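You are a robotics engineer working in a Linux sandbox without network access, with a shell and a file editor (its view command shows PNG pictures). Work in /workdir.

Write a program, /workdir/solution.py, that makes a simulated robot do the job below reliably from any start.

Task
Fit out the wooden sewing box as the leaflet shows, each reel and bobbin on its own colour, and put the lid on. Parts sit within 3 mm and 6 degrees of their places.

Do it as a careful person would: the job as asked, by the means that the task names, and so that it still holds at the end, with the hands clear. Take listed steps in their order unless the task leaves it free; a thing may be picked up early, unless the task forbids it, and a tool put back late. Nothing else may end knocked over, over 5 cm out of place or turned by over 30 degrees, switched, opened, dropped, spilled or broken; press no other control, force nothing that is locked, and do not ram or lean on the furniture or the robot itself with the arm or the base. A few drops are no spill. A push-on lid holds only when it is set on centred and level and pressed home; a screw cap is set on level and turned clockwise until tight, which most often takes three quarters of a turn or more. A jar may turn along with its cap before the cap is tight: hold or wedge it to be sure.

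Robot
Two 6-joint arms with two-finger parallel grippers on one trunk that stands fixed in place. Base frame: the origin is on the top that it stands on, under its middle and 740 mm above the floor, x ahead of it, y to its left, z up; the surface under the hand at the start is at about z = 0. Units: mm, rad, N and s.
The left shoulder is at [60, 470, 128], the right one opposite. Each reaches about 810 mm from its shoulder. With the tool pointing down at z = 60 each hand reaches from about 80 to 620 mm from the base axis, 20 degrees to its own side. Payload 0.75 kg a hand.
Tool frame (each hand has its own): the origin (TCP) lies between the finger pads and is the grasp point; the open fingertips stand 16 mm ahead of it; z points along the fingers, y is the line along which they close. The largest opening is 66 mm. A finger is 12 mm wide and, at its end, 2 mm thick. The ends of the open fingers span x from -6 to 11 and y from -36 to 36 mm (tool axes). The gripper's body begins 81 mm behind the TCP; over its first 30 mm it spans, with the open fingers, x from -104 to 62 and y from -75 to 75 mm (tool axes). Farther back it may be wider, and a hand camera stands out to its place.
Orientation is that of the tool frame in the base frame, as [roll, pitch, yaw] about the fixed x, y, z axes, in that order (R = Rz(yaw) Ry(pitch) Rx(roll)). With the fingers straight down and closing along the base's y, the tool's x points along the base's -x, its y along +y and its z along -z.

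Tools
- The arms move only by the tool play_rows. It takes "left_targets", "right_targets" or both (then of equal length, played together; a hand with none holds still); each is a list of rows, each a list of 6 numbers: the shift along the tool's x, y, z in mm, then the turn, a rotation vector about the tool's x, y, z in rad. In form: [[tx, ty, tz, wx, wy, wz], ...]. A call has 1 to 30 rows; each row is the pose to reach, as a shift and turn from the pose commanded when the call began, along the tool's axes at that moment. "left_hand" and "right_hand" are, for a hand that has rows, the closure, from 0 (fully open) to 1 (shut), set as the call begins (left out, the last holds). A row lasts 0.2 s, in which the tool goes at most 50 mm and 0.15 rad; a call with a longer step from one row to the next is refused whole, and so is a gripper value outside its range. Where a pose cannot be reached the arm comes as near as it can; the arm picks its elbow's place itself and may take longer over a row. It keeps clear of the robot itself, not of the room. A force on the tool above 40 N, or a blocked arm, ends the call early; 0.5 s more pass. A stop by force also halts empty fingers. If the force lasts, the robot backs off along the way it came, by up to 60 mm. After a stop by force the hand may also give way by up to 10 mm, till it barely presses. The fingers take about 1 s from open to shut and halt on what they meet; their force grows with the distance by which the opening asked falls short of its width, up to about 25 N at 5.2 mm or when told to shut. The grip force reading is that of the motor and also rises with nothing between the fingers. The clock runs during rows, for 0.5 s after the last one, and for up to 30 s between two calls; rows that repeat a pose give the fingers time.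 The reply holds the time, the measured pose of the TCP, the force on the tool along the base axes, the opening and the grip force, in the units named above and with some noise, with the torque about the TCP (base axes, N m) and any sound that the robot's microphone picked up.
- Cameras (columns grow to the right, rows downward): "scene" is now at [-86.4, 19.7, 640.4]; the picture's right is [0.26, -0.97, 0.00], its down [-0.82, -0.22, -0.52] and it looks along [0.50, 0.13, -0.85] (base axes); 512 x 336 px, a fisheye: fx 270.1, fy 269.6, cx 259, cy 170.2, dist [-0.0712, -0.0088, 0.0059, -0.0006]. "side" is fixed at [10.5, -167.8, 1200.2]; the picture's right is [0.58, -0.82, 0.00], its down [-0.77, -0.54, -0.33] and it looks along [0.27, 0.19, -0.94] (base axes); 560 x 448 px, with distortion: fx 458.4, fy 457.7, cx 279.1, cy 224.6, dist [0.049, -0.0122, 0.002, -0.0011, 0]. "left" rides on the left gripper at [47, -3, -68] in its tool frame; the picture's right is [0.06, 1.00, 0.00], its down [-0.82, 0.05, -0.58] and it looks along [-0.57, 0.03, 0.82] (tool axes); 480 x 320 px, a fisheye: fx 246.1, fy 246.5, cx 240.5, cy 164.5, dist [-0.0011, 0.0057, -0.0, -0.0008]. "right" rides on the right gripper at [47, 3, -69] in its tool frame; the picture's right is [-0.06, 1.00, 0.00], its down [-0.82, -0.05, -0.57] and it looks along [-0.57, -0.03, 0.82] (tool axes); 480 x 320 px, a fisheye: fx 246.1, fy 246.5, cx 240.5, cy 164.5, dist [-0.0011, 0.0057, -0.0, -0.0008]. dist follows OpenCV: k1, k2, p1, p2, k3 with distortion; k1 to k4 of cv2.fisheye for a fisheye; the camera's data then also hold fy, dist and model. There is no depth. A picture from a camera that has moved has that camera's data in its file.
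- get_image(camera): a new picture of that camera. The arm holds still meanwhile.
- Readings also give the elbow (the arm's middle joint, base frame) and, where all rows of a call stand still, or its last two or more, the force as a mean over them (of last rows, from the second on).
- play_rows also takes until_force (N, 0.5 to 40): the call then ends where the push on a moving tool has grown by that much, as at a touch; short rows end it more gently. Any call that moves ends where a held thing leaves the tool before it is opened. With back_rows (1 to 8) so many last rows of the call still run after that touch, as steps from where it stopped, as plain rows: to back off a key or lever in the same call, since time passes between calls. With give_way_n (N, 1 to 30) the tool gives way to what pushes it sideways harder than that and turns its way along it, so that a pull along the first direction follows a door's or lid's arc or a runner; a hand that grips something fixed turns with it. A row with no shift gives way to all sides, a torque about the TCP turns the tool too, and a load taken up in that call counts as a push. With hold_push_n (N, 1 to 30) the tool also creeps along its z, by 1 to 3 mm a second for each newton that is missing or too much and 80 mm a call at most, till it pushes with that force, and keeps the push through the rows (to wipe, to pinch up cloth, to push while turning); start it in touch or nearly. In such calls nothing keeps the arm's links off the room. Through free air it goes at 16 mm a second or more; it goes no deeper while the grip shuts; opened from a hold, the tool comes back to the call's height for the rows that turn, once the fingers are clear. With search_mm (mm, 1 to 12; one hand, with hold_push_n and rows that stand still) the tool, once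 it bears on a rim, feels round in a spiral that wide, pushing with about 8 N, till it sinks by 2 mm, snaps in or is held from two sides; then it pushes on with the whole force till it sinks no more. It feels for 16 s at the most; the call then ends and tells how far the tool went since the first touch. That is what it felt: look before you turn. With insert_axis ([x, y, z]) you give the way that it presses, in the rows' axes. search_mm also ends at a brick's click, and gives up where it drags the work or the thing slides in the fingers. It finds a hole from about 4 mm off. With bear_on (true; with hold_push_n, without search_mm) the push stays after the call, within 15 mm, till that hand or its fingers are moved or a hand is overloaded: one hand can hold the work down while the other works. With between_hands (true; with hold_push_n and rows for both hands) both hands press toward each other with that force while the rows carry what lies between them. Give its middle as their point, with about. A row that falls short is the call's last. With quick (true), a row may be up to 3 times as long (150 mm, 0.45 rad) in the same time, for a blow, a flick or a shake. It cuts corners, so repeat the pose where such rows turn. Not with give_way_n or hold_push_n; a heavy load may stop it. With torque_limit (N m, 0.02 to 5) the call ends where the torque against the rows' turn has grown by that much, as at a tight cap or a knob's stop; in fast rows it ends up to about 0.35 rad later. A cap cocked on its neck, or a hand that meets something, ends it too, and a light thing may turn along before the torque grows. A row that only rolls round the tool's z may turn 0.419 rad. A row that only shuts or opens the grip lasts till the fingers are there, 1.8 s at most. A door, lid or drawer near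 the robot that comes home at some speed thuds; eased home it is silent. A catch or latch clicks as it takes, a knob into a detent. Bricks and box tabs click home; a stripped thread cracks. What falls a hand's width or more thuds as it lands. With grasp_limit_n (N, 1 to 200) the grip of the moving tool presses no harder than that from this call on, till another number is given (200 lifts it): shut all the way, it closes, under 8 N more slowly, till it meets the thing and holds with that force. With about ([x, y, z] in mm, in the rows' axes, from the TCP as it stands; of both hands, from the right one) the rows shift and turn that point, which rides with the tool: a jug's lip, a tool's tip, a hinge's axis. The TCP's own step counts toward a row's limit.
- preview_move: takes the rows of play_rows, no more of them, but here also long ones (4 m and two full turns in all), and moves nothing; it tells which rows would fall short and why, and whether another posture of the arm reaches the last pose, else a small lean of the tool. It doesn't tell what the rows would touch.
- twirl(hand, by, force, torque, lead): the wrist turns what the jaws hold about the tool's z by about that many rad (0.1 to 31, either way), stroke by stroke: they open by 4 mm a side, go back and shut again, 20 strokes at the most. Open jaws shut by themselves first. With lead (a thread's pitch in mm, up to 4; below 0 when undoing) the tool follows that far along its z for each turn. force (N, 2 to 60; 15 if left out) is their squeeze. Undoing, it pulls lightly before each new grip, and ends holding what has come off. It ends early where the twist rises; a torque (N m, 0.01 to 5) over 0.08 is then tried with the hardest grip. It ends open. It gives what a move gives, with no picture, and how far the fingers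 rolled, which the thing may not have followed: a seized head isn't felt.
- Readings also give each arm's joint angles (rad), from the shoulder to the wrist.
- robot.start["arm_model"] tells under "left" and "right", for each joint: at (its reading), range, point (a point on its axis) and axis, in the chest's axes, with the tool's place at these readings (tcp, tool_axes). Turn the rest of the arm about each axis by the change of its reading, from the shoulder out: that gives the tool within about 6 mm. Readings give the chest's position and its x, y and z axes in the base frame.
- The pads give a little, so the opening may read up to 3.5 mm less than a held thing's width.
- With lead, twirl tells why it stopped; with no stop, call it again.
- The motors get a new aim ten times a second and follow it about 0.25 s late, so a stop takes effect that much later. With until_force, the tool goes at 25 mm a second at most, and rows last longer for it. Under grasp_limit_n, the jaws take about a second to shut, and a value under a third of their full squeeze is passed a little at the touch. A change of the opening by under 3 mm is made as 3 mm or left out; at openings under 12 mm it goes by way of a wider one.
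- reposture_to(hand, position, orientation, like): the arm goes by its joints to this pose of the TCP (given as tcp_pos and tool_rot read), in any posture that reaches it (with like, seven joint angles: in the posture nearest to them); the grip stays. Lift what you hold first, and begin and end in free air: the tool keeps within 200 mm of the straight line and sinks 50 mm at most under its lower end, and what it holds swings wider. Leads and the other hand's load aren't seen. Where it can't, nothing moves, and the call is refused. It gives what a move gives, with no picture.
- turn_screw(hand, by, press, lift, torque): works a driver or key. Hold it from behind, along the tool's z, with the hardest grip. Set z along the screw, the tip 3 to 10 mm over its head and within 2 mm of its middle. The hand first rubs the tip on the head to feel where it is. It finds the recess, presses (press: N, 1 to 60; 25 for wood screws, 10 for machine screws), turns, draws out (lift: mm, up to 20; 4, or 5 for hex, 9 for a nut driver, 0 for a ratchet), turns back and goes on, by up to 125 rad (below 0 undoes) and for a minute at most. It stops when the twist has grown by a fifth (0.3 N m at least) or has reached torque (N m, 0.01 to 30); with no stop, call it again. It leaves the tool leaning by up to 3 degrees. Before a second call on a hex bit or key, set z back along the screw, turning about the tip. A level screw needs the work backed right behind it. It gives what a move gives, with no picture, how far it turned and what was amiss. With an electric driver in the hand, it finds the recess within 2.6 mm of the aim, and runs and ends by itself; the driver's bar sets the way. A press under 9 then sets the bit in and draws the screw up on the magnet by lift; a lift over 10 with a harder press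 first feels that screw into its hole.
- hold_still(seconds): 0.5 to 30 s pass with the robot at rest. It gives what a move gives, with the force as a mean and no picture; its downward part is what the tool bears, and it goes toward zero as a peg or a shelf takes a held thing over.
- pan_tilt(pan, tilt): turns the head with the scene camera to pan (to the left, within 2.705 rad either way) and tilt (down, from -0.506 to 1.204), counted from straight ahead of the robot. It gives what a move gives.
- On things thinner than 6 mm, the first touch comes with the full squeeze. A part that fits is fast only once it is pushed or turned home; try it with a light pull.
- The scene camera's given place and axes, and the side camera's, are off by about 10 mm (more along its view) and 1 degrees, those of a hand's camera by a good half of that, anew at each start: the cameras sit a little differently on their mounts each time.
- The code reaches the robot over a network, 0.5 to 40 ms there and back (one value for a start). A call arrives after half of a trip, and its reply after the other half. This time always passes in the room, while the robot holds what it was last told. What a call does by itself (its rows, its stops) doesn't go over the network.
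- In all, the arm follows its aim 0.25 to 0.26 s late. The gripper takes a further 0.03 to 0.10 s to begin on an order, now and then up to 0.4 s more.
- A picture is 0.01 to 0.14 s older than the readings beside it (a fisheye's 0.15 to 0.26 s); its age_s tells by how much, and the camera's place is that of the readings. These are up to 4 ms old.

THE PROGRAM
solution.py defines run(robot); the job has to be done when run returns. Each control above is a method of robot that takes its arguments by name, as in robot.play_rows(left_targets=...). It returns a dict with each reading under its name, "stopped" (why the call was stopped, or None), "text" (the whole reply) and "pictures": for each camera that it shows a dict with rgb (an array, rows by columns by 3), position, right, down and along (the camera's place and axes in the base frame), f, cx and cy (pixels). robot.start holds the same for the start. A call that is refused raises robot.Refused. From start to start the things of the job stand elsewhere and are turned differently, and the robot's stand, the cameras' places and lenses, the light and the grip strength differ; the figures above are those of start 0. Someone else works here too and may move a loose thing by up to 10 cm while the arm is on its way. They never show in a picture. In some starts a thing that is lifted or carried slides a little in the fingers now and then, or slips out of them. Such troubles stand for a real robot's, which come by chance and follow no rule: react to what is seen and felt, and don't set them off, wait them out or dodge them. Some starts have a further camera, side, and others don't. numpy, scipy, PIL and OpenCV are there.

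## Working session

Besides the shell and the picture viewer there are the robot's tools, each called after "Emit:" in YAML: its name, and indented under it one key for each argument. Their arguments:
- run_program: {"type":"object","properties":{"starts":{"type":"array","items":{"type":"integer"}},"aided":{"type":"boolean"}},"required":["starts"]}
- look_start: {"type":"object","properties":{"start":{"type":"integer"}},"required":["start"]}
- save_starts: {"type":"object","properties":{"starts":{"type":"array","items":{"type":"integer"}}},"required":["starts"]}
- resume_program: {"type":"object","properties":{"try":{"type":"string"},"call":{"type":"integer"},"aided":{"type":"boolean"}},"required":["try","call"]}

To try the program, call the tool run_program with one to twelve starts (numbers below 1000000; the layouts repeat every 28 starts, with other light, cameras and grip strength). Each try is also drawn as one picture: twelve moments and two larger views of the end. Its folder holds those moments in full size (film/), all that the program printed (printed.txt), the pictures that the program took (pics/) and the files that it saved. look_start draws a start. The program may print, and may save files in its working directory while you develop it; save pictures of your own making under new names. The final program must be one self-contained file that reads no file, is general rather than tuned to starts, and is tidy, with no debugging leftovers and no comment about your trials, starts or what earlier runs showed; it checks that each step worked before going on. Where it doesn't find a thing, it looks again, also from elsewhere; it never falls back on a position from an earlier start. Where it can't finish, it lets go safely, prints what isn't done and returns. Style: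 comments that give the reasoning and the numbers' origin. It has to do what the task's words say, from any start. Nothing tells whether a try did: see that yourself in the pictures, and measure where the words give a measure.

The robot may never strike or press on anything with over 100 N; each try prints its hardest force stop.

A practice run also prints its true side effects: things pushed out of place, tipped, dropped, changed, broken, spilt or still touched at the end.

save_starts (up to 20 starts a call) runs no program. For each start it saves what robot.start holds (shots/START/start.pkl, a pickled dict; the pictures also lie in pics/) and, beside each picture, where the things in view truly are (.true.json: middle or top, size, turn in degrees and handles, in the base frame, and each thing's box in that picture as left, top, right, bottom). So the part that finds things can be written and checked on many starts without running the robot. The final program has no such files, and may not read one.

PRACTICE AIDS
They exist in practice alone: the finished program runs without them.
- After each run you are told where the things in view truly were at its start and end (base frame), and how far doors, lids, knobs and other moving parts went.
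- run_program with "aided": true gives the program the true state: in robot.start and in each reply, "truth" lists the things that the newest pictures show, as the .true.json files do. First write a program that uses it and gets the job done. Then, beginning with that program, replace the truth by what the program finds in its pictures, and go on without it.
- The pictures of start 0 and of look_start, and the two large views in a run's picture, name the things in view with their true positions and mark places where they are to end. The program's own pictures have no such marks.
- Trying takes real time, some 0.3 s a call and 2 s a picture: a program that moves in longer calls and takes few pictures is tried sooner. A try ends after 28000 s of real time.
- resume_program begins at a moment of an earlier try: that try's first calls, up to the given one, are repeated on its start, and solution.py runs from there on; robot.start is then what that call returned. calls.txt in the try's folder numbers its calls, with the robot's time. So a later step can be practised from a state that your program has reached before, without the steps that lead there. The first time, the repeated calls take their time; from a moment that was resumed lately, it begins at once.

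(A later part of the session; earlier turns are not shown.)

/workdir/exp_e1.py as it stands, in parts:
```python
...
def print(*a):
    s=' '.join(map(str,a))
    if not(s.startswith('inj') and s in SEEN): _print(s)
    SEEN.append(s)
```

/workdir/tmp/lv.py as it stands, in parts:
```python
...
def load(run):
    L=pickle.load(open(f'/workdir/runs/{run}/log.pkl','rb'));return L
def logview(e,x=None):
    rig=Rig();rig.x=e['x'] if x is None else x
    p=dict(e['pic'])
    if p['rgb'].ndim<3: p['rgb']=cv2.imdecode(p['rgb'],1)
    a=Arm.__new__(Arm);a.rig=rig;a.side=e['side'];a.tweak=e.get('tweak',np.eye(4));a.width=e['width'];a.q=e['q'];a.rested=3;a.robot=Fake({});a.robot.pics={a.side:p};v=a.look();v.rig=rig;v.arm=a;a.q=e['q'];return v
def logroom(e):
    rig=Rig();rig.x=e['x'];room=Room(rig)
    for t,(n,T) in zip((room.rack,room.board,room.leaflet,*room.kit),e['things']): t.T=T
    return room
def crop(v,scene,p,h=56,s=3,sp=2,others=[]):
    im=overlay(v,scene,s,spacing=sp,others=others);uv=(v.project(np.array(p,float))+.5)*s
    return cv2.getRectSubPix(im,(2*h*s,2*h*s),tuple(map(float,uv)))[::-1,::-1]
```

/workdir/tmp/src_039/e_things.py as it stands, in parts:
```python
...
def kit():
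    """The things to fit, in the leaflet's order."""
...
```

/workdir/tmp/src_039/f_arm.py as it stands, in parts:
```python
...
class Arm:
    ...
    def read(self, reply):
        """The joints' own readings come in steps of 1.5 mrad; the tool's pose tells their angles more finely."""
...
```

```bash
cd /workdir; cat src/g_match.py src/c_fit.py
```

```text
# ----------------------------------------------------------------------------------------------
# Searching a picture for a shape
# ----------------------------------------------------------------------------------------------
def level_grid(centre, half, grain):
    """Points of a level square round centre, grain mm apart: half of them to each side."""
    x, y = np.mgrid[-half:half + 1, -half:half + 1] * float(grain)
    return np.stack([x, y, 0 * x], -1) + centre


def extent(group):
    """The middle and the level radius of a group [(shape, pose), ...], and the height of its top."""
    corners = np.array([(i, j, k) for i in (-1, 1) for j in (-1, 1) for k in (-1, 1)])
    P = np.vstack([apply(T, s[:3] + corners * (s[3:6] + s[6] * np.array([1, 1, 0])))
                   for shape, T in group for s in np.array(shape.solids)])
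    middle = (P.min(0) + P.max(0)) / 2
    return middle, norm((P - middle)[:, :2], axis=1).max(), P[:, 2].max()


def explain(view, scene):
    """Draw a scene as the view should show it, at half size, and keep the tones that it leaves unexplained."""
    uv = np.stack(np.mgrid[0.5:view.h:2, 0.5:view.w:2][::-1], -1)
    shown = view.sees(uv, 0)
    colour, view.behind = np.tile(np.float32(TABLE), (*shown.shape, 1)), np.full(shown.shape, -2)
    _, colour[shown], view.behind[shown] = cast(scene, view.T[:3, 3], view.rays(uv[shown]) @ view.T[:3, :3].T)
    view.drawn = tone(cv2.resize(cv2.GaussianBlur(colour, (0, 0), 0.5), (view.w, view.h))).astype(np.float32)
    rest = tone(view.smooth).astype(np.float32) - view.drawn
    # The bare table, where there is some within reach, tells the brightness and the colour cast.
    P = view.on_level(uv, 0)
    bare = (view.behind == -1) & (P[..., 0] > 0) & (P[..., 0] < 680) & (np.abs(P[..., 1] - 30) < 520)
    view.rest = (rest - np.median(rest[::2, ::2][bare if bare.sum() > 500 else shown], axis=0)) * view.free[..., None]
    view.behind = view.behind.repeat(2, 0).repeat(2, 1)


def match(view, group, poses, reach, grain, others=()):
    """Slide drawings of a group of shapes, in poses at about one place, over what is unexplained in the view.

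    Both are laid on a level through the group's middle, where a shift of the thing is one of its picture.
    Returns the best correlation and pose within reach mm for each, the best first."""
    scenes = [[(shape, T @ place) for shape, place in group] for T in poses]
    eye, found, play = view.T[:3, 3], [], int(reach / grain)
    middle, radius, top = extent(sum(scenes, []))
    slant = norm((middle - eye)[:2]) / max(eye[2] - top, 30)
    half = int((radius + min(slant * (top - middle[2]), radius)) / grain) + 3
    size, rays = (2 * half + 1,) * 2, unit(level_grid(middle, half, grain).reshape(-1, 3) - eye)
    far, backdrop, _ = cast(others, eye, rays)
    uv = view.project(level_grid(middle, half + play, grain))
    seen = view.sample(uv, view.rest) * view.sees(uv)[..., None].astype(np.float32)
    layers = [np.ascontiguousarray(a) for a in (*seen.transpose(2, 0, 1), (seen ** 2).sum(2))]
    for T, scene in zip(poses, scenes):
        near, colour, which = cast(scene, eye, rays)
        own = ((which >= 0) & (near < far)).reshape(size)
        if own.sum() < 20:
            continue
        drawn = (tone(colour) - tone(backdrop)).reshape(*size, 3) * own[..., None]
        drawn = cv2.GaussianBlur(drawn.astype(np.float32), (0, 0), 0.7)
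        # The thing and a seam of three points round it count; what lies farther off may be anything.
        mask = cv2.dilate(own.astype(np.float32), cv2.getStructuringElement(cv2.MORPH_ELLIPSE, (7, 7)))
        drawn = (drawn - drawn[mask > 0].mean(0)) * mask[..., None]
        sums = [cv2.matchTemplate(a, mask, cv2.TM_CCORR) for a in layers]
        spread, own_spread = sums[3] - (sums[0] ** 2 + sums[1] ** 2 + sums[2] ** 2) / mask.sum(), (drawn ** 2).sum()
        # A picture with less than 0.7 of the drawing's contrast is not made up for.
        score = cv2.matchTemplate(seen, drawn, cv2.TM_CCORR) / np.sqrt(own_spread * np.maximum(spread, own_spread / 2))
        i, j = np.unravel_index(score.argmax(), score.shape)
        found.append((score[i, j], shifted(T, np.array([i - play, j - play, 0]) * grain)))
    return sorted(found, key=lambda f: -f[0])


def presence(view, shape, T, scene):
    """How much of the contrast that a part at T would add to an explained view is in it.

    That is over a third where the part is there, and less where it isn't, even on a spot of its own colour."""
    eye = view.T[:3, 3]
    P = level_grid(apply(T, UP * shape.height / 2), 24, max(shape.width, shape.height) / 24).reshape(-1, 3)
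    rays, uv = unit(P - eye), view.project(P)
    drawn = tone(cast([(shape, T), *scene], eye, rays)[1]) - tone(cast(scene, eye, rays)[1])
    near = (cv2.dilate(np.uint8(drawn.any(1)).reshape(49, 49), np.ones((5, 5))).ravel() > 0) & view.sees(uv)
    drawn = (drawn - drawn[near].sum(0) / max(near.sum(), 1)) * near[:, None]
    return (view.sample(uv, view.rest) * drawn).sum() / ((drawn ** 2).sum() + 1e-6)


def sharp_edges(view):
    """For each pixel, how clearly a sharp edge passes (0 to 1), as a complex number with twice its angle.

    Doubling makes dark-to-light and light-to-dark alike; what counts as clear is set by the picture's grain."""
    if view.sharp is None:
        light = np.log(view.smooth.sum(2) + 36)
        light = cv2.GaussianBlur(light, (0, 0), 0.7) - cv2.GaussianBlur(light, (0, 0), 2.2)
        slope = cv2.Sobel(light, -1, 1, 0) + 1j * cv2.Sobel(light, -1, 0, 1)
        view.sharp = slope ** 2 / (np.abs(slope) ** 2 + (2 * np.median(np.abs(slope[view.free]))) ** 2) * view.free
    return view.sharp


def match_outline(view, shape, poses, reach, others=()):
    """As match, for a shiny thing: its shades change with the light, so only its outline counts."""
    found = []
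    for T in poses:
        edges, middle = visible_edges(view, shape, T, others, 1.5), apply(T, (0, 0, shape.height / 2))
        if len(edges) < 20:
            continue
        uv, _, across = edges.where(T)
        play = int(reach * view.f / norm(middle - view.T[:3, 3]))
        slides = np.mgrid[-play:play + 1, -play:play + 1].reshape(2, -1).T
        col, row = (np.round(uv).astype(int) + slides[:, None]).T
        score = ((across @ (1, -1j)) ** 2 @ sharp_edges(view)[row.clip(0, view.h - 1), col.clip(0, view.w - 1)]).real
        place = view.on_level(view.project(middle) + slides[score.argmax()], middle[2])
        found.append((score.max() / len(uv), shifted(T, place - middle)))
    return sorted(found, key=lambda f: -f[0])


def grown(mask, pixels):
    return cv2.dilate(mask.astype(np.uint8), cv2.getStructuringElement(cv2.MORPH_ELLIPSE, (2 * pixels + 1,) * 2)) > 0


def peaks(strength, apart, least):
    """The rows and columns of a picture's peaks, the highest first."""
    rows, cols = np.nonzero((strength == cv2.dilate(strength, np.ones((int(apart) | 1,) * 2))) & (strength > least))
    order = np.argsort(-strength[rows, cols])
    return rows[order], cols[order]


def blobs(view, usable, part):
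    """Pixels of an explained view round which a part's colour suits better than the drawing's, the clearest first."""
    # Brightness counts for little, as shadows change it too; at half size that is quick and exact enough.
    rest, drawn = view.rest[::2, ::2] * np.float32((0.6, 1, 1)), view.drawn[::2, ::2]
    expected = np.float32((tone(np.array(part.colour) * 0.85) - drawn) * (0.6, 1, 1))
    along = (rest * expected).sum(2)
    likeness = np.clip(2 * along / ((expected ** 2).sum(2) + 0.01), 0, 1)
    likeness *= np.clip((along / (norm(rest, axis=2) * norm(expected, axis=2) + 1e-6) - 0.7) / 0.25, 0, 1)
    size = part.width * view.f / max(view.T[2, 3], 100) / 8
    near, wide = (cv2.GaussianBlur(likeness * (usable & view.free)[::2, ::2], (0, 0), s) for s in (size, 3 * size))
    rows, cols = peaks(near - wide, 5 * size, 0.08)
    return 2.0 * np.c_[cols, rows]


def drawn_edges(view):
    return grown(norm(cv2.morphologyEx(view.drawn, cv2.MORPH_GRADIENT, np.ones((3, 3))), axis=2) > 0.06, 2)


def glints(view, usable):
    """Pixels of an explained view round which lie sharp edges that the drawing lacks, the clearest first."""
    # The robot's own parts are black, under a third as bright as the table.
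    black = grown(~grown(view.rest[..., 0] + view.drawn[..., 0] > tone(np.array(TABLE) / 3)[0], 5), 10)
    weight = (usable & ~drawn_edges(view) & ~black & ~grown(~view.free, 3)).astype(np.float32)
    size, sharp = np.clip(1500 / view.T[2, 3], 4, 10), sharp_edges(view) * weight
    # A thing's outline runs all ways; what runs one way only is a long edge or the wood's grain.
    all_ways, real, imaginary = (cv2.GaussianBlur(np.float32(a), (0, 0), size) for a in (np.abs(sharp) ** 3, sharp.real, sharp.imag))
    rows, cols = peaks(all_ways - 0.5 * np.hypot(real, imaginary), 4 * size, 0.05)
    return np.c_[cols, rows].astype(float)


def turned_about(T, turns):
    return [step(T, np.r_[0, 0, 0, 0, 0, turn]) for turn in turns]


def find_wall(view, axis, scene):
    """Where the bright table ends at a dark wall, ahead (axis 0) or to the left (axis 1); or None."""
    across, along = np.arange(480.0, 900, 3), np.arange(-500.0 if axis == 0 else 0, 700, 10)
    P = np.zeros((len(along), len(across), 3))
    P[..., axis], P[..., 1 - axis] = across, along[:, None]
    uv = view.project(P)
    light, shown = np.log(view.sample(uv).sum(2) + 30), view.sees(uv)
    shown &= (cast(scene, view.T[:3, 3], unit(P.reshape(-1, 3) - view.T[:3, 3]))[2] < 0).reshape(shown.shape)
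    both = shown[:, :-6] & shown[:, 6:]
    fall = (np.clip(light[:, :-6] - light[:, 6:], -0.4, 0.4) * both).sum(0) / np.maximum(both.sum(0), 20)
    fall = np.convolve(fall, np.ones(5) / 5, "same")
    return across[fall.argmax() + 3] if fall.max() > 0.15 else None


def scattered(poses, count, shift, turn, random):
    """Each pose as it is, and count - 1 times shifted and turned at random along its own axes."""
    steps = np.tile(np.eye(4), (len(poses) * count, 1, 1))
    steps[:, :3, :3] = Rotation.from_rotvec(random.normal(size=(len(steps), 3)) * turn).as_matrix()
    steps[:, :3, 3] = random.normal(size=(len(steps), 3)) * shift
    steps[::count] = np.eye(4)
    return np.repeat(poses, count, 0) @ steps


def clues(view, colour):
    """For each pixel of an explained view: the sharp edge that the drawing lacks, and whether colour suits better."""
    sharp, hue = sharp_edges(view) * np.where(drawn_edges(view), 0.15, 1), (tone(colour) - view.drawn)[..., 1:]
    better = np.clip((hue * (2 * view.rest[..., 1:] - hue)).sum(2) / 0.06, -1, 1)
    return np.float32(np.dstack([sharp.real, sharp.imag, better]) * ~grown(~view.free, 2)[..., None])


def match_plate(view, image, lines, poses):
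    """How well clues suit each pose of a plate, whose lines are its two ends, its long edges and two on its face."""
    uv = view.pixels(placed(np.float32(inv(view.T) @ poses), np.float32(lines.reshape(-1, 3))))
    uv = uv.reshape(len(poses), len(lines), -1, 2)
    along, uv = np.diff(uv, axis=2) @ (1, 1j), np.round((uv[:, :, 1:] + uv[:, :, :-1]) / 2).astype(int)
    seen = np.pad(image, ((1, 1), (1, 1), (0, 0)))[uv[..., 1].clip(-1, view.h) + 1, uv[..., 0].clip(-1, view.w) + 1]
    edges = -(np.conj(along) ** 2 / (np.abs(along) ** 2 + 1) * (seen[..., :2] @ (1, 1j))).real.mean(2)
    return edges[:, :4] @ (0.16, 0.16, 0.34, 0.34) + 0.3 * seen[:, 4:, :, 2].mean((1, 2))


# ----------------------------------------------------------------------------------------------
# Fitting a shape's edges to a picture
# ----------------------------------------------------------------------------------------------
# Brightness and two colour differences of log RGB. Shadows change only the first, so it counts less.
OPPONENT = np.array([[0.2, 0.2, 0.2], [0.9, -0.9, 0.0], [0.45, 0.45, -0.9]]).T


def tone(rgb):
    return np.log(np.asarray(rgb, np.float32) + 12) @ OPPONENT


class Edges:
    """Points P with tangents D on a thing's edges, and the change of tone expected across each.

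    Across those marked either_way the change may also go the other way; where none is given, any clear
    change will do. That goes for all edges of a shiny thing, which mirrors what is round it."""

    def __init__(self, view, P, D, change, either_way=False, shiny=False):
        self.view, self.P, self.D, self.change, self.shiny = view, P, D, change, shiny
        self.either_way, self.vague = np.zeros(len(P), bool) | either_way, ~change.any(1)

    def __len__(self):
        return len(self.P)

    def where(self, T):
        uv = self.view.project(apply(T, self.P))
        along = unit(self.view.project(apply(T, self.P + 0.1 * self.D)) - uv)
        return uv, along, along[:, ::-1] * (1, -1)

    def profiles(self, T, reach):
        """Every half pixel across each edge: how fast the picture changes, and how well that suits."""
        uv, along, across = self.where(T)
        s = np.arange(-reach - 1.0, reach + 1.1, 0.5)
        line = uv[:, None] + across[:, None] * s[None, :, None]
        rgb = sum(self.view.sample(line + k * along[:, None]) for k in (-1.0, 0.0, 1.0)) / 3
        slope = rgb[:, 2:] - rgb[:, :-2]
        change = (slope / (rgb[:, 1:-1] + 12)) @ OPPONENT
        likeness = (unit(change) * unit(self.change)[:, None]).sum(2)
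        likeness[self.either_way] = np.abs(likeness[self.either_way])
        # The edge lies where the plain values change fastest; the logarithm's peak is off to the dark side.
        strength = norm((slope / (rgb.mean(1, keepdims=True) + 12)) @ OPPONENT, axis=2)
        clear = np.minimum(1, norm(change, axis=2) / (0.1 * norm(self.change, axis=1) + 1e-6)[:, None])
        good = np.clip((likeness - 0.3) / 0.5, 0, 1) * clear
        good[self.vague] = np.clip(norm(change[self.vague], axis=2) / 0.04 - 0.4, 0, 1)
        if self.shiny:
            # Less the slope of its surroundings (2.5 px), a soft shadow leaves nothing.
            change = np.float32(change[..., 0])
            strength = np.abs(change - cv2.GaussianBlur(change, (0, 1), 5, sigmaY=0.01)) * 2
            good = np.clip(strength / 0.015 - 0.4, 0, 1)
        return s[1:-1], strength, good * self.view.sees(line[:, 1:-1])

    def measure(self, T, reach):
        """For each edge the normal of the plane through the camera in which it is seen, and a weight."""
        s, strength, good = self.profiles(T, reach)
        inner = strength[:, 1:-1]
        peak = (inner >= strength[:, :-2]) & (inner > strength[:, 2:])
        score = peak * good[:, 1:-1] * np.sqrt(inner) * np.exp(-0.5 * (s[1:-1] / reach) ** 2)
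        k, i, found = score.argmax(1) + 1, np.arange(len(self)), score.max(1) > 0
        a, b, c = strength[i, k - 1], strength[i, k], strength[i, k + 1]
        offset = s[k] + 0.25 * (a - c) / np.minimum(a - 2 * b + c, -1e-9) * found
        uv, along, across = self.where(T)
        uv = uv + across * offset[:, None]
        plane = unit(np.cross(self.view.rays(uv), self.view.rays(uv + along)))
        return plane @ self.view.T[:3, :3].T, found * good[i, k] ** 2

    def misfit(self, T, plane):
        """The edges' distances from their planes in pixels, and how a step of T changes them."""
        P = apply(T, self.P)
        ray = P - self.view.T[:3, 3]
        plane = plane * (self.view.f / norm(ray, axis=1))[:, None]
        return (plane * ray).sum(1), np.c_[plane, np.cross(P - T[:3, 3], plane)]

    def suits(self, T, reach, moves):
        """How well the edges suit the picture after each of many moves of their pixels (moves x edges x 2)."""
        s, strength, good = self.profiles(T, reach)
        good = cv2.GaussianBlur((good * np.minimum(strength / 0.1, 1)).astype(np.float32), (0, 1), 2.5, sigmaY=0.01)
        k = np.round((np.einsum("mei,ei->me", moves, self.where(T)[2]) - s[0]) * 2).astype(int)
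        return good[np.arange(len(self)), np.clip(k, 0, len(s) - 1)].mean(1)

    def slid(self, T, reach, turns=(0.0,)):
        """T after the slide and turn across the picture, within reach pixels, that suits the edges best."""
        uv, grid = self.where(T)[0], np.arange(-reach, reach + 0.1, 1.5, np.float32)
        slides, best = np.stack(np.meshgrid(grid, grid), -1).reshape(-1, 1, 2), (-1, None)
        for turn in turns:
            moves = slides + np.float32(turn * (uv - uv.mean(0))[:, ::-1] * (1, -1))
            score = self.suits(T, 1.5 * reach, moves)
            best = max(best, (score.max(), moves[score.argmax()]), key=lambda b: b[0])
        R = Rotation.align_vectors(self.view.rays(uv + best[1]), self.view.rays(uv))[0].as_matrix()
        return self.view.T @ pose(R=R) @ inv(self.view.T) @ T


def visible_edges(view, shape, T, others=(), spacing=2.5, whole=False):
    """The edges of a shape at T that the view should show clearly, with the others in the way.

    With whole, all of its outline counts, whatever lies behind it."""
    eye, to_camera = view.T[:3, 3], inv(view.T) @ T
    P, D = shape.edges(apply(inv(T), eye), spacing)
    Q = apply(to_camera, P)
    uv = view.pixels(Q)
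    along = view.pixels(apply(to_camera, P + 0.1 * D)) - uv
    # An edge seen nearly end on (under 0.2 of its full size) has no clear direction.
    keep = view.sees(uv, 3) & (norm(along, axis=1) > 0.02 * view.f / norm(Q, axis=1))
    P, D, Q, uv, across = P[keep], D[keep], Q[keep], uv[keep], unit(along[keep])[:, ::-1] * (1, -1)
    scene = [(shape, T), *others]
    keep = cast(scene, eye, unit(Q) @ view.T[:3, :3].T)[0] > norm(Q, axis=1) - 0.7
    P, D, uv, across = P[keep], D[keep], uv[keep], across[keep]
    sides = np.vstack([uv + k * across for k in (-1.6, -0.4, 0.4, 1.6)])
    _, colour, which = cast(scene, eye, view.rays(sides) @ view.T[:3, :3].T)
    colour, own = tone(colour).reshape(4, -1, 3), which.reshape(4, -1)[1:3] == 0
    change, outline = colour[2] - colour[1], own[0] != own[1]
    # Another edge within 1.6 px would pull this one aside; a change under 0.1 is lost in the grain.
    crowding = norm(colour[0] - colour[1], axis=1) + norm(colour[3] - colour[2], axis=1)
    keep = own.any(0) & (norm(change, axis=1) > 0.1) & (crowding < 0.6 * norm(change, axis=1))
    if whole or shape.shiny:
        keep, change[outline] = keep | outline, 0
    keep &= view.sees(uv + 3 * across) & view.sees(uv - 3 * across)
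    return Edges(view, P[keep], D[keep], change[keep], outline[keep] & shape.dull, shape.shiny)


class Fit:
    """The pose T at which a thing's edges suit the pictures best.

    edges_at(T) lists the Edges in each picture, prior is the information (6 x 6) that the first
    guess carries, and each reach is one round that seeks the edges within so many pixels.
    The result holds the pictures' own information, the number of edges and the share that was met."""

    def __init__(self, edges_at, guess, prior, reaches=(6, 3, 2), begin=None):
        self.T, self.info, self.count, self.share = guess if begin is None else begin, np.zeros((6, 6)), 0, 0.0
        for reach in reaches:
            seen = [(e, *e.measure(self.T, reach)) for e in edges_at(self.T) if len(e)]
            if not seen:
                self.info, self.count, self.share = np.zeros((6, 6)), 0, 0.0
                return
            good = np.concatenate([w for _, _, w in seen])
            for _ in range(5):
                r, J = (np.concatenate(a) for a in zip(*(e.misfit(self.T, plane) for e, plane, _ in seen)))
                # Cauchy weights. Neighbours share their errors, so each edge counts as good to 1 px only.
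                w = good / (1 + (4 * r / reach) ** 2)
                self.info = J.T * w @ J
                pull = J.T @ (w * r) + prior @ gap(self.T, guess)
                self.T = step(self.T, -np.linalg.solve(self.info + prior, pull))
            self.count, self.share = len(r), np.mean((good > 0.3) & (np.abs(r) < 1))


def information(shift, turn):
    """The information of a pose known to so many mm and rad (one number each, or one for each axis)."""
    return np.diag(1 / np.r_[np.ones(3) * shift, np.ones(3) * turn] ** 2)
```

```bash
cd /workdir; cat tmp/lv.py; cat tmp/ed.py; cat exp_e1.py; grep -n "fallen\|refit\|TROUBLE\|==" runs/039_start115/notes.txt | head -40
```

```text
from dev import *
def load(run):
    L=pickle.load(open(f'/workdir/runs/{run}/log.pkl','rb'));return L
def logview(e,x=None):
    rig=Rig();rig.x=e['x'] if x is None else x
    p=dict(e['pic'])
    if p['rgb'].ndim<3: p['rgb']=cv2.imdecode(p['rgb'],1)
    a=Arm.__new__(Arm);a.rig=rig;a.side=e['side'];a.tweak=e.get('tweak',np.eye(4));a.width=e['width'];a.q=e['q'];a.rested=3;a.robot=Fake({});a.robot.pics={a.side:p};v=a.look();v.rig=rig;v.arm=a;a.q=e['q'];return v
def logroom(e):
    rig=Rig();rig.x=e['x'];room=Room(rig)
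    for t,(n,T) in zip((room.rack,room.board,room.leaflet,*room.kit),e['things']): t.T=T
    return room
def crop(v,scene,p,h=56,s=3,sp=2,others=[]):
    im=overlay(v,scene,s,spacing=sp,others=others);uv=(v.project(np.array(p,float))+.5)*s
    return cv2.getRectSubPix(im,(2*h*s,2*h*s),tuple(map(float,uv)))[::-1,::-1]
def sub(f,a,b,n=1):
    f='/workdir/src/'+f+'.py';s=open(f).read();assert a in s,(f,a);open(f,'w').write(s.replace(a,b) if n==0 else s.replace(a,b,n))
def cut(f,a,b,new):
    f='/workdir/src/'+f+'.py';s=open(f).read();i=s.index(a);j=s.index(b,i) if b else len(s);open(f,'w').write(s[:i]+new+s[j:])
# fault injection: some insertions fail until the thing has been put aside; some seated things are doubted once
FAIL={};DOUBT=set()
_insert=Job.insert
def insert_inj(s,arm):
    t=arm.held
    if FAIL.get(id(t),0)>0:
        FAIL[id(t)]-=1
        if t.shape.round and FAIL[id(t)]==1: s.arrive(arm)
        raise Trouble('inj '+t.name)
    return _insert(s,arm)
Job.insert=insert_inj
_sits=Job.sits
def sits_inj(s,t,views):
    if id(t) in DOUBT and TAG[0]=='review':
        if len(views)>3: DOUBT.discard(id(t));print('doubt',t.name)
        return False
    return _sits(s,t,views)
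Job.sits=sits_inj
_work=Job.work
def work_inj(job):
    r=np.random.default_rng(int(abs(np.sum(job.robot.start['pictures']['scene']['position']))*1000));kit=job.room.kit
    for i in r.choice(np.arange(3,15),3,replace=False): FAIL[id(kit[i])]=2
    FAIL[id(kit[r.choice([0,1,2,15])])]=4
    for i in r.choice(np.arange(3,15),2,replace=False): DOUBT.add(id(kit[i]))
    _work(job)
Job.work=work_inj
_print=print;SEEN=[]
def print(*a):
    s=' '.join(map(str,a))
    if not(s.startswith('inj') and s in SEEN): _print(s)
    SEEN.append(s)
105: 30 == long divider right seat 4.68 [ 330.7 -261.2    8. ] 0.00
108: 31 refit long divider 89 0.71 [-0.7  0.1  0.3]
109: 32 refit long divider 70 0.83 [ 0.2 -0.3  0.5]
133: 47 == short divider right seat 4.62 [ 338.3 -198.2    8. ] 0.00
136: 48 refit short divider 31 0.94 [-0.2  0.1  0.1]
137: 49 refit short divider 44 1.00 [ 0.  -0.2 -0. ]
164: 67 == short divider right seat 1.63 [ 333.4 -231.3    8. ] 0.00
167: 68 refit short divider 67 0.96 [-0.8  0.5  0.1]
168: 69 refit short divider 39 1.00 [ 0.4 -0.3  0.4]
172: 70 TROUBLE Trouble('inj short divider')
174: 71 TROUBLE Trouble('inj short divider')
176: 72 TROUBLE Trouble('inj short divider')
178: 73 TROUBLE Trouble('inj short divider')
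182: 76 == short divider right seat 1.59 [ 460. -280.    0.] 0.00
183: 77 refit short divider 87 0.13 [-0.3  0.7 -0. ]
185: 81 fallen 0.98 (array([ 461.1, -278.5,   -0.9]), (0.020106728803709395))
186: 81 == short divider right seat 1.59 [ 461.1 -278.5   -0.9] 0.02
187: 82 refit short divider 87 0.11 [-0.2  0.3  0. ]
189: 86 fallen 0.94 (array([ 461.5, -279.2,   -0.1]), (0.004509824771820722))
190: 86 == short divider right seat 1.59 [ 461.5 -279.2   -0.1] 0.00
191: 87 refit short divider 87 0.11 [-0.1  0.3 -0. ]
193: 91 fallen 0.94 (array([ 461.4, -279.1,   -0. ]), (0.005109017421061059))
194: 91 == short divider right seat 1.59 [ 461.4 -279.1   -0. ] 0.01
195: 92 refit short divider 87 0.10 [-0.1 -0.  -0. ]
197: 96 fallen 0.96 (array([ 461.3, -278.4,    0.4]), (0.01145324817758052))
198: 96 == short divider right seat 1.59 [ 461.3 -278.4    0.4] 0.01
199: 97 refit short divider 87 0.13 [-0.  -0.1  0. ]
201:101 fallen 0.99 (array([ 461.4, -279. ,    0.4]), (0.004944567079765661))
202:101 == short divider right seat 1.59 [ 461.4 -279.     0.4] 0.00
203:102 refit short divider 87 0.13 [-0.  -0.1  0. ]
205:106 fallen 0.99 (array([ 461.2, -278.8,    0. ]), (0.005248689277394942))
206:106 == short divider right seat 1.59 [ 461.2 -278.8    0. ] 0.01
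207:107 refit short divider 87 0.13 [-0.  -0.2  0. ]
209:111 fallen 0.93 (array([ 461.8, -278.9,    0.7]), (0.0056401572801634105))
210:111 == short divider right seat 1.59 [ 461.8 -278.9    0.7] 0.01
211:112 refit short divider 87 0.15 [-0.  -0.2  0. ]
213:116 fallen 0.92 (array([ 461.5, -279. ,    1. ]), (0.004660813203897824))
214:116 == short divider right seat 1.59 [ 461.5 -279.     1. ] 0.00
215:117 refit short divider 87 0.10 [-0.1  0.2  0. ]
217:121 fallen 0.99 (array([ 461.3, -278.8,    0.3]), (0.0064208864931113085))
```

```bash
cd /workdir; cat devhead.py devtail.py; cat src/f_arm.py
```

```text
import pickle,time,sys
import numpy as np
np.set_printoptions(suppress=True,linewidth=200,precision=1)
LOG=[];TAG=[''];NOTES=[]
def note(*a):
    s=' '.join('%.2f'%x if isinstance(x,(float,np.floating)) else str(x).replace('np.float64','') for x in a);NOTES.append('%3d '%len(LOG)+s)

_look=Arm.look
def look_logged(a):
    real=a.robot
    class F:
        def get_image(s,camera): s.o=real.get_image(camera=camera);return s.o
        def play_rows(s,**k): return real.play_rows(**k)
    f=a.robot=F()
    try: v=_look(a)
    finally: a.robot=real
    p=dict(f.o['pictures'][a.side]);p['rgb']=cv2.imencode('.jpg',p['rgb'],[1,97,cv2.IMWRITE_JPEG_SAMPLING_FACTOR,cv2.IMWRITE_JPEG_SAMPLING_FACTOR_444])[1]
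    J=JOB[0]
    LOG.append(dict(side=a.side,pic=p,tag=TAG[0],q=a.q,aim=a.aim,width=a.width,x=a.rig.x.copy(),tweak=a.tweak,force=a.force,truth=f.o.get('truth'),hold=a.hold,held=a.held and a.held.name,
        things=[(t.name,t.T) for t in (J.room.rack,J.room.board,J.room.leaflet,*J.room.kit)],seated=[t.seated for t in J.room.kit],walls={k:w.T for k,w in J.room.walls.items()},other=(a.mate.q,a.mate.width)));return v
Arm.look=look_logged;JOB=[]
_hv=Finder.head_view
HEAD=[]
def hv(s):
    v=_hv(s);HEAD.append(copy.copy(v));HEAD[-1].smooth=HEAD[-1].others=None;HEAD[-1]=HEAD[-1].__dict__;return v
Finder.head_view=hv
_init=Worker.__init__
def init_logged(s,robot): _init(s,robot);JOB.append(s)
Worker.__init__=init_logged
def from_truth(room,tr):
    by={t.name:t for t in room.kit}
    for t in tr:
        n=t['name'];c=np.array(t['centre'],float);yaw=t['yaw']*DEG
        if 'box' in n: room.rig.put_box(flat_pose(c[0],c[1],0,yaw),5);continue
        if n=='long divider':
            T=flat_pose(c[0],c[1],8,yaw);by[n].T=T;room.rack.T=T@flat_pose(0,32,-8)
            for th,y in zip(room.kit[1:3],(32,64)): th.T=T@flat_pose(0,y)
            continue
        if n=='short divider': continue
        th=by[n.replace(' cotton','').replace(' plastic','').replace('round ','').replace('silver ','')]
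        R=rot((0,0,yaw+np.pi/2))@rot((0,t.get('tilt',0)*DEG,0));th.T=pose(c-R[:,2]*th.shape.height/2,R)
    a,b=by['red bobbin'].T[:3,3],by['blue bobbin'].T[:3,3];d=b-a;m=(a+b)/2
    room.board.T=flat_pose(m[0],m[1],0,np.arctan2(d[1],d[0])-np.pi/2)@flat_pose(-8,0)
_run=globals().get('run')
def run(robot):
    t0=time.process_time()
    try: (globals().get('run2') or _run)(robot)
    finally:
        pickle.dump(dict(log=LOG,head=HEAD,start=robot.start),open('log.pkl','wb'));open('notes.txt','w').write('\n'.join(NOTES)+'\n');print('cpu',round(time.process_time()-t0),'pictures',len(LOG))
# ----------------------------------------------------------------------------------------------
# Calibration: where the hands truly are
# ----------------------------------------------------------------------------------------------
class Rig:
    """A Kalman filter over what the readings don't tell, fed by pictures of the fingers and the box.

    For each arm: six joint offsets, the error of the camera's mount, a shift of the base; then the
    box's x, y and heading. The first spreads are those that the task gives for these errors."""
    FIRST = {"left": 0, "right": 15}

    def __init__(self):
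        arm = [0.015] * 3 + [0.035] * 3 + [4.0] * 3 + [0.008] * 3 + [1.5] * 3
        self.x, self.P = np.zeros(33), np.diag(np.square(arm + arm + [1.0, 1.0, 1.0]))

    def share_of(self, side, x=None):
        return (self.x if x is None else x)[self.FIRST[side]:][:15]

    def tool(self, side, q, x=None):
        x = self.share_of(side, x)
        return shifted(chain(side, q + x[:6])[0], x[12:])

    def joints(self, side, T):
        """The readings at which the tool is truly at T (one pose or many)."""
        x, T = self.share_of(side), T.copy()
        T[..., :3, 3] -= x[12:]
        return joints_for(side, T) - x[:6]

    def mount(self, side, x=None):
        x = self.share_of(side, x)
        return CAMERA[side] @ pose(x[6:9], rot(x[9:12]))

    def camera(self, side, q, x=None):
        return self.tool(side, q, x) @ self.mount(side, x)

    def box(self, x=None):
        x = self.x if x is None else x
        return flat_pose(x[30], x[31], 0, x[32])

    def put_box(self, T, spread):
        self.x[30:], self.P[30:], self.P[:, 30:] = (*T[:2, 3], heading(T)), 0, 0
        self.loosen_box(spread)

    def loosen_box(self, spread):
        """The box may have slid by this many mm, at its middle or at its ends."""
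        self.P[30:, 30:] += np.diag(np.square([spread, spread, spread / 140]))

    def slope(self, misfit, x):
        base = misfit(x)
        return base, np.stack([(misfit(x + d) - base) / 1e-5 for d in np.eye(33) * 1e-5], 1)

    def surprise(self, misfit, noise):
        r, J = self.slope(misfit, self.x)
        return r @ np.linalg.solve(J @ self.P @ J.T + noise, r)

    def learn(self, misfit, noise):
        """Take in that misfit(x) is zero within the covariance noise."""
        x = self.x
        for _ in range(2):
            r, J = self.slope(misfit, x)
            gain = self.P @ J.T @ np.linalg.inv(J @ self.P @ J.T + noise)
            x = self.x - gain @ (r + J @ (self.x - x))
        keep = np.eye(33) - gain @ J
        self.x, self.P = x, keep @ self.P @ keep.T + gain @ noise @ gain.T


# ----------------------------------------------------------------------------------------------
# One arm
# ----------------------------------------------------------------------------------------------
FULL_OPENING = 66.0
# A finger's corners in the tool's axes, y counted outward from its pad: the blade, then the knuckle.
BLADE = np.array([(8.5, 0, 16.5), (-1.7, 0, 16.5), (8.5, 2, 16.5), (-1.7, 2, 16.5),
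                  (-26, 6.8, -50), (19, 5.5, -36), (19, 25.5, -36), (-24, 28, -45)])
KNUCKLE = np.array([(x, y, z) for x, z in ((17, -31), (23, -38), (25, -48), (19, -70), (-26, -70), (-26, -50))
                    for y in (6, 30)])


class Trouble(Exception):
    """A step did not go as planned."""


# A freak picture or pose may upset the arithmetic: that is handled like any other step that fails.
FAULTS = (Trouble, ValueError, cv2.error)


class Arm:
    def __init__(self, robot, rig, side):
        self.robot, self.rig, self.side = robot, rig, side
        self.tweak, self.mate, self.plan = np.eye(4), None, None
        # What the hand holds, and that thing's pose in the tool's axes: now, and as first measured.
        self.held, self.hold, self.first_hold = None, np.eye(4), np.eye(4)
        self.read(robot.start)
        self.aim = self.q.copy()
        self.way, self.rested, self.synced = np.zeros(6), 3, False

    def read(self, reply):
        """The joints' own readings come in steps of 1.5 mrad; the tool's pose tells their angles more finely."""
        side = self.side
        coarse = np.array(reply[side + "_joint angles"])[JOINTS] * SENSE[side]
        R = Rotation.from_euler("xyz", reply[side + "_tool_rot"]).as_matrix()
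        fine = joints_for(side, pose(reply[side + "_tcp_pos"], R))
        self.q = fine if norm(fine - coarse) < 0.03 else coarse
        self.width, self.force = reply[side + "_grip_width"], np.array(reply[side + "_force"])

    @property
    def tool(self):
        return self.tweak @ self.rig.tool(self.side, self.q)

    def joints(self, T):
        return self.rig.joints(self.side, inv(self.tweak) @ T)

    def lag(self, q, way):
        """How far the joints stay off their aim after moving forward (way 1) or back (way -1)."""
        # In mrad, from the readings. The shoulder's sag and friction grow as the elbow swings out.
        out = ELBOW_OUT * np.cos(q[1]) + UPPER_ARM * np.sin(q[1])
        middle = np.array([0.5, 14 + 0.05 * out, 6.5, 0, 0.5, 0.5])
        half = np.array([2.4, 15.5 + 0.019 * out, 7.3, 2.6, 4.2, 2.6])
        return (middle - half * way) / 1000

    def sync(self):
        """Give the arm an aim outright: rows count from the last aim, which a stop leaves unknown.

        If the robot refuses, where the arm stands is taken for its aim till after the next move."""
        self.aim = self.q - self.lag(self.q, 0)
        T = chain(self.side, self.aim)[0]
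        try:
            self.read(self.robot.reposture_to(
                hand=self.side, position=T[:3, 3].tolist(),
                orientation=Rotation.from_matrix(T[:3, :3]).as_euler("xyz").tolist(),
                like=np.insert(self.aim * SENSE[self.side], 2, 0).tolist()))
            self.synced = True
        except self.robot.Refused:
            self.synced = False

    def play(self, aims, **options):
        """Aim the joints at each of these angles in turn, a row each."""
        # Twenty rows of 0.14 rad keep a call's turn under the half turn that a rotation vector can tell.
        for i in range(0, len(aims), 20):
            part, back = aims[i:i + 20], inv(chain(self.side, self.aim)[0])
            rows = [gap(back @ chain(self.side, q)[0], np.eye(4)).tolist() for q in part]
            try:
                reply = self.robot.play_rows(**{self.side + "_targets": rows}, **options)
            except self.robot.Refused as refusal:
                raise Trouble(str(refusal))
            self.read(reply)
            self.mate.read(reply)
            # A picture is up to 0.26 s old and the arm 0.25 s late: three still rows make up for that.
            same = [np.array_equal(q, part[-1]) for q in [self.aim, *part]]
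            self.aim, self.rested = part[-1], sum(same) - 1 + (self.rested if all(same) else 0)
            if reply["stopped"] or "out of reach" in reply["text"]:
                self.sync()
                self.mate.sync()
                raise Trouble(reply["stopped"] or "the arm was held back")
        if not self.synced:
            self.sync()

    def follow(self, path, speed, rest=0, bias=0.0, **options):
        """Go through closely spaced joint angles, at most speed mm a row, leading each joint by its lag."""
        path = np.array(path)
        if not np.isfinite(path).all():
            raise Trouble("the pose is out of reach")
        poses = [chain(self.side, q)[0] for q in path]
        steps = np.array([gap(b, a) for a, b in zip(poses, poses[1:])])
        cost = np.r_[0, np.cumsum(np.maximum(norm(steps[:, :3], axis=1) / speed, norm(steps[:, 3:], axis=1) / 0.12))]
        at = np.linspace(0, cost[-1], int(cost[-1]) + 2)
        path = np.stack([np.interp(at, cost, path[:, j]) for j in range(6)], 1)
        aims = [self.aim]
        for before, q in zip(path, path[1:]):
            moves = np.abs(q - before) > 3e-4
            self.way = np.where(moves, np.sign(q - before), self.way)
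            aim = q - self.lag(q, self.way) - bias
            d = gap(chain(self.side, aim)[0], chain(self.side, aims[-1])[0])
            n = int(max(norm(d[:3]) / 46, norm(d[3:]) / 0.14)) + 1
            aims += list(np.linspace(aims[-1], aim, n + 1)[1:])
        self.play(aims[1:] + aims[-1:] * rest, **options)

    def line(self, T, speed=30, rest=0, **options):
        """Go straight to T. What the joints now lag by more than expected, they are taken to keep."""
        here = self.tool
        d = gap(T, here)
        n = int(max(norm(d[:3]) / 10, norm(d[3:]) / 0.05)) + 2
        path = self.joints(np.array([step(here, d * k) for k in np.linspace(0, 1, n)]))
        bias = np.clip(self.q - self.aim - self.lag(self.q, self.way), -0.004, 0.004)
        self.follow(path, speed, rest, bias / 2, **options)

    def come_down(self, T, way=UP):
        """Go to T by way of 7 mm above it: that takes up the joints' friction as creeping down will need it."""
        self.line(shifted(T, 7 * way), 20)
        self.line(T, 8, 3)

    def creep(self, frame, goal, stride=1.0, sway=0.0):
        """Lower a frame that rides with the tool onto goal, steering by the readings after each stride.

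        With sway it circles that many mm off its line, to find an opening that it bears on.
        Returns False if it is held up: by 6 mm, which comes to a push of some 10 N, or by 11 mm
        if the force shows no touch, for then it may be the shoulder's friction that holds it."""
        top, touch = (self.tool @ frame)[2, 3] - goal[2, 3], self.force[2] + 3
        wanted, count = raised(goal, top), int(max(top, 0) / stride) + 1
        for k in range(1, count + 1):
            here, before = self.tool @ frame, wanted
            miss = gap(before, here)
            if miss[2] < (-6 if self.force[2] > touch else -11):
                return False
            wanted = shifted(goal, (sway * np.cos(0.9 * k), sway * np.sin(0.9 * k), top * (1 - k / count)))
            # Each new aim comes with a random error of 0.4 mm, so only part of a miss is made up for.
            d = self.joints(wanted @ inv(frame)) - self.joints(before @ inv(frame)) + np.linalg.solve(
                jacobian(self.side, self.q, here[:3, 3]), miss * (0.4, 0.4, 0.2, 0.2, 0.2, 0.4))
            if not np.isfinite(d).all():
                raise Trouble("the pose is out of reach")
            # A joint that turns back has to take up its friction first; those that bear weight keep going one way.
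            way = np.where(np.abs(d) > 3e-4, np.sign(d), self.way)
            d += (0.45, 0, 0, 0.45, 0, 0.45) * (self.lag(self.q, self.way) - self.lag(self.q, way))
            self.way = way
            self.play([self.aim + np.clip(d, -0.04, 0.04)])
        return True

    def reaches(self, T, straight=True):
        """Whether the robot lets the tool go straight to T, or get there at all: it keeps the arm off its own parts."""
        row = gap(inv(chain(self.side, self.aim)[0]) @ chain(self.side, self.joints(T))[0], np.eye(4))
        if not np.isfinite(row).all():
            return False
        text = self.robot.preview_move(**{self.side + "_targets": [row.tolist()]})["text"]
        return ("short by" if straight else "no clear posture") not in text

    def opened(self, width):
        """The argument that sets the fingers' opening in a move."""
        return {self.side + "_hand": float(np.clip(1 - width / FULL_OPENING, 0, 1))}

    def grip(self, width):
        self.play([self.aim], **self.opened(width))

    def holds(self):
        """Whether the opening suits the planned grasp: it reads up to 3.5 mm less than what is held."""
        return max(self.plan.span - 5, 1.2) < self.width < self.plan.span + 2

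    def fingers(self, points):
        """Points given for one finger, on both, in the tool's axes."""
        return [(points + (0, self.width / 2, 0)) * (1, k, 1) for k in (-1, 1)]

    def look(self):
        """A picture from the hand's camera, with the fingers masked out."""
        if self.rested < 3:
            self.play([self.aim] * (3 - self.rested))
        view = View(self.robot.get_image(camera=self.side)["pictures"][self.side])
        view.q, view.T = self.q, self.tweak @ self.rig.camera(self.side, self.q)
        hidden = np.zeros((view.h, view.w), np.uint8)
        for corners in self.fingers(BLADE) + self.fingers(KNUCKLE):
            P = (corners[:, None, None] + np.linspace(0, 1, 5)[:, None] * (corners - corners[:, None])[:, :, None])
            uv = view.pixels(apply(inv(self.rig.mount(self.side)), P.reshape(-1, 3)))
            cv2.fillConvexPoly(hidden, cv2.convexHull(np.round(uv).astype(np.int32)), 1)
        view.lens, view.free = view.free, view.free & (cv2.dilate(hidden, np.ones((3, 3))) == 0)
        return view

    def learn_mount(self, view):
        """Find the camera's place on the hand from the two long edges of each finger. Returns whether they show."""
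        P, D, change = [], [], []
        for a, b, inward in (((-1.9, 0.05, 16), (-12.85, 3.1, -14), -1), ((8.4, 2.1, 16), (14.3, 15.5, -14), 1)):
            ends = self.fingers(np.array([a, b], float))
            for k, (a, b) in zip((-1, 1), ends):
                P.append(a + np.outer(np.linspace(0.05, 0.9, 25), b - a))
                D.append(np.tile(unit(b - a), (25, 1)))
                change.append(np.tile(k * inward * (tone(TABLE) - tone(BLACK)), (25, 1)))
        own = copy.copy(view)
        own.T, own.free = self.rig.mount(self.side), view.lens
        edges = Edges(own, np.vstack(P), np.vstack(D), np.vstack(change))

        def contrast(fit):
            """The faint edge between two faces of a finger suits as well, but its outline is twice as strong."""
            uv, _, across = edges.where(fit.T)
            across = tone(view.sample(uv + 2.5 * across)) - tone(view.sample(uv - 2.5 * across))
            return np.maximum((across * edges.change)[:, 0].reshape(4, -1).mean(1), 0).prod()

        # Along its view the camera may sit 15 mm off.
        begins = [edges.slid(pose(own.T[:3, 2] * depth), 27) for depth in range(-16, 17, 4)]
        fit = max((Fit(lambda T: [edges], np.eye(4), information(5, 0.008), (10, 6, 4, 2), T) for T in begins), key=contrast)
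        if fit.share > 0.8:
            seen = inv(own.T) @ fit.T
            self.rig.learn(lambda x: gap(self.rig.mount(self.side, x) @ seen, np.eye(4)),
                           np.linalg.inv(fit.info + information(50, 0.1)) + np.linalg.inv(information(0.3, 0.001)))
        return fit.share > 0.8
```

```bash
cd /workdir; cat > tmp/u1.py <<'E'
exec(open('tmp/lv.py').read())
L=load('039_start115')['log']
ims=[]
for i in (76,81):
    e=L[i];v=logview(e);room=logroom(L[i]);t=room.kit[2]
    print([ (k.name,k.T is not None and k.T[:3,3]) for k in room.kit[:3]])
    ims.append(crop(v,[(t.shape,t.T)],t.middle,h=80,s=3))
    ims.append(crop(v,[],t.middle,h=80,s=3))
cv2.imwrite('tmp/o.png',np.vstack([np.hstack(ims[:2]),np.hstack(ims[2:])]))
E
./py tmp/u1.py; grep -n "DIVIDER\|def divider" -A8 src/e_things.py | head -60
```

```text
[('long divider', array([286. , -10.3,  10.3])), ('short divider', array([283.21,  33.62,  10.3 ])), ('short divider', array([ 460., -280.,    0.]))]
[('long divider', array([285.94,  -9.94,  10.3 ])), ('short divider', array([283.16,  33.97,  10.3 ])), ('short divider', array([ 461.05, -278.46,   -0.93]))]
141:def divider_shape(half_length, notches, notched_above):
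142-    holds = [(x, 36.5) for x in (0, -20, 20, -35, 35, -55, 55, -66, 66) if not notched_above or abs(abs(x) - 44) > 15]
143-    colour = (185, 150, 100)
144-    s = Part(4, 44, colour, holds, gate=51.8, free=50.3, drop=0, half_length=half_length)
145-    whole, cut = ((0, 22), (22, 44)) if notched_above else ((22, 44), (0, 22))
146-    s.block((-half_length, half_length), (-2, 2), whole, colour, 0.55)
147-    ends = [-half_length, *[x + k * 2.3 for x in notches for k in (-1, 1)], half_length]
148-    for x in zip(ends[::2], ends[1::2]):
149-        s.block(x, (-2, 2), cut, colour, 0.55)
--
164:LONG_DIVIDER, SHORT_DIVIDER = divider_shape(133.8, (-44, 44), True), divider_shape(89.8, (0,), False)
165:LYING_DIVIDER = [pose((0, 22 * k, 2), rot((k * np.pi / 2, 0, 0))) for k in (1, -1)]
166-LEAFLET_LEAN = pose(R=rot((0, 0, -np.pi / 2)) @ rot((60 * DEG, 0, 0)))
167-
168-
169-class Thing:
170-    """A shape in the room at the pose T (None while unknown), perhaps with a seat in the box.
171-
172-    score: how well a hand camera's picture last bore that pose out. last: where it was before it went missing."""
173-
--
190:    things = [Thing("long divider", LONG_DIVIDER, flat_pose(0, 0, FLOOR))]
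191:    things += [Thing("short divider", SHORT_DIVIDER, flat_pose(x, 0, FLOOR, np.pi / 2)) for x in (-44, 44)]
192-    things += [Thing(c + " reel", reel_shape(COLOURS[c]), flat_pose(*p, FLOOR)) for c, p in REEL_PEGS.items()]
193-    things += [Thing(c + " bobbin", bobbin_shape(COLOURS[c]), flat_pose(*p, BLOCK_TOP)) for c, p in BOBBIN_PINS.items()]
194-    return things + [Thing("tape measure", tape_shape(), flat_pose(*TAPE_RING, FLOOR)),
195-                     Thing("needle case", needle_case_shape(), flat_pose(*NEEDLE_SOCKET, FLOOR)),
196-                     Thing("thimble", thimble_shape(), flat_pose(*THIMBLE_POST, POST_TOP)),
197-                     Thing("pincushion", pincushion_shape(), flat_pose(*CUSHION_RING, FLOOR)),
198-                     Thing("lid", LID, flat_pose(0, 0, LINER_TOP))]
199-
```

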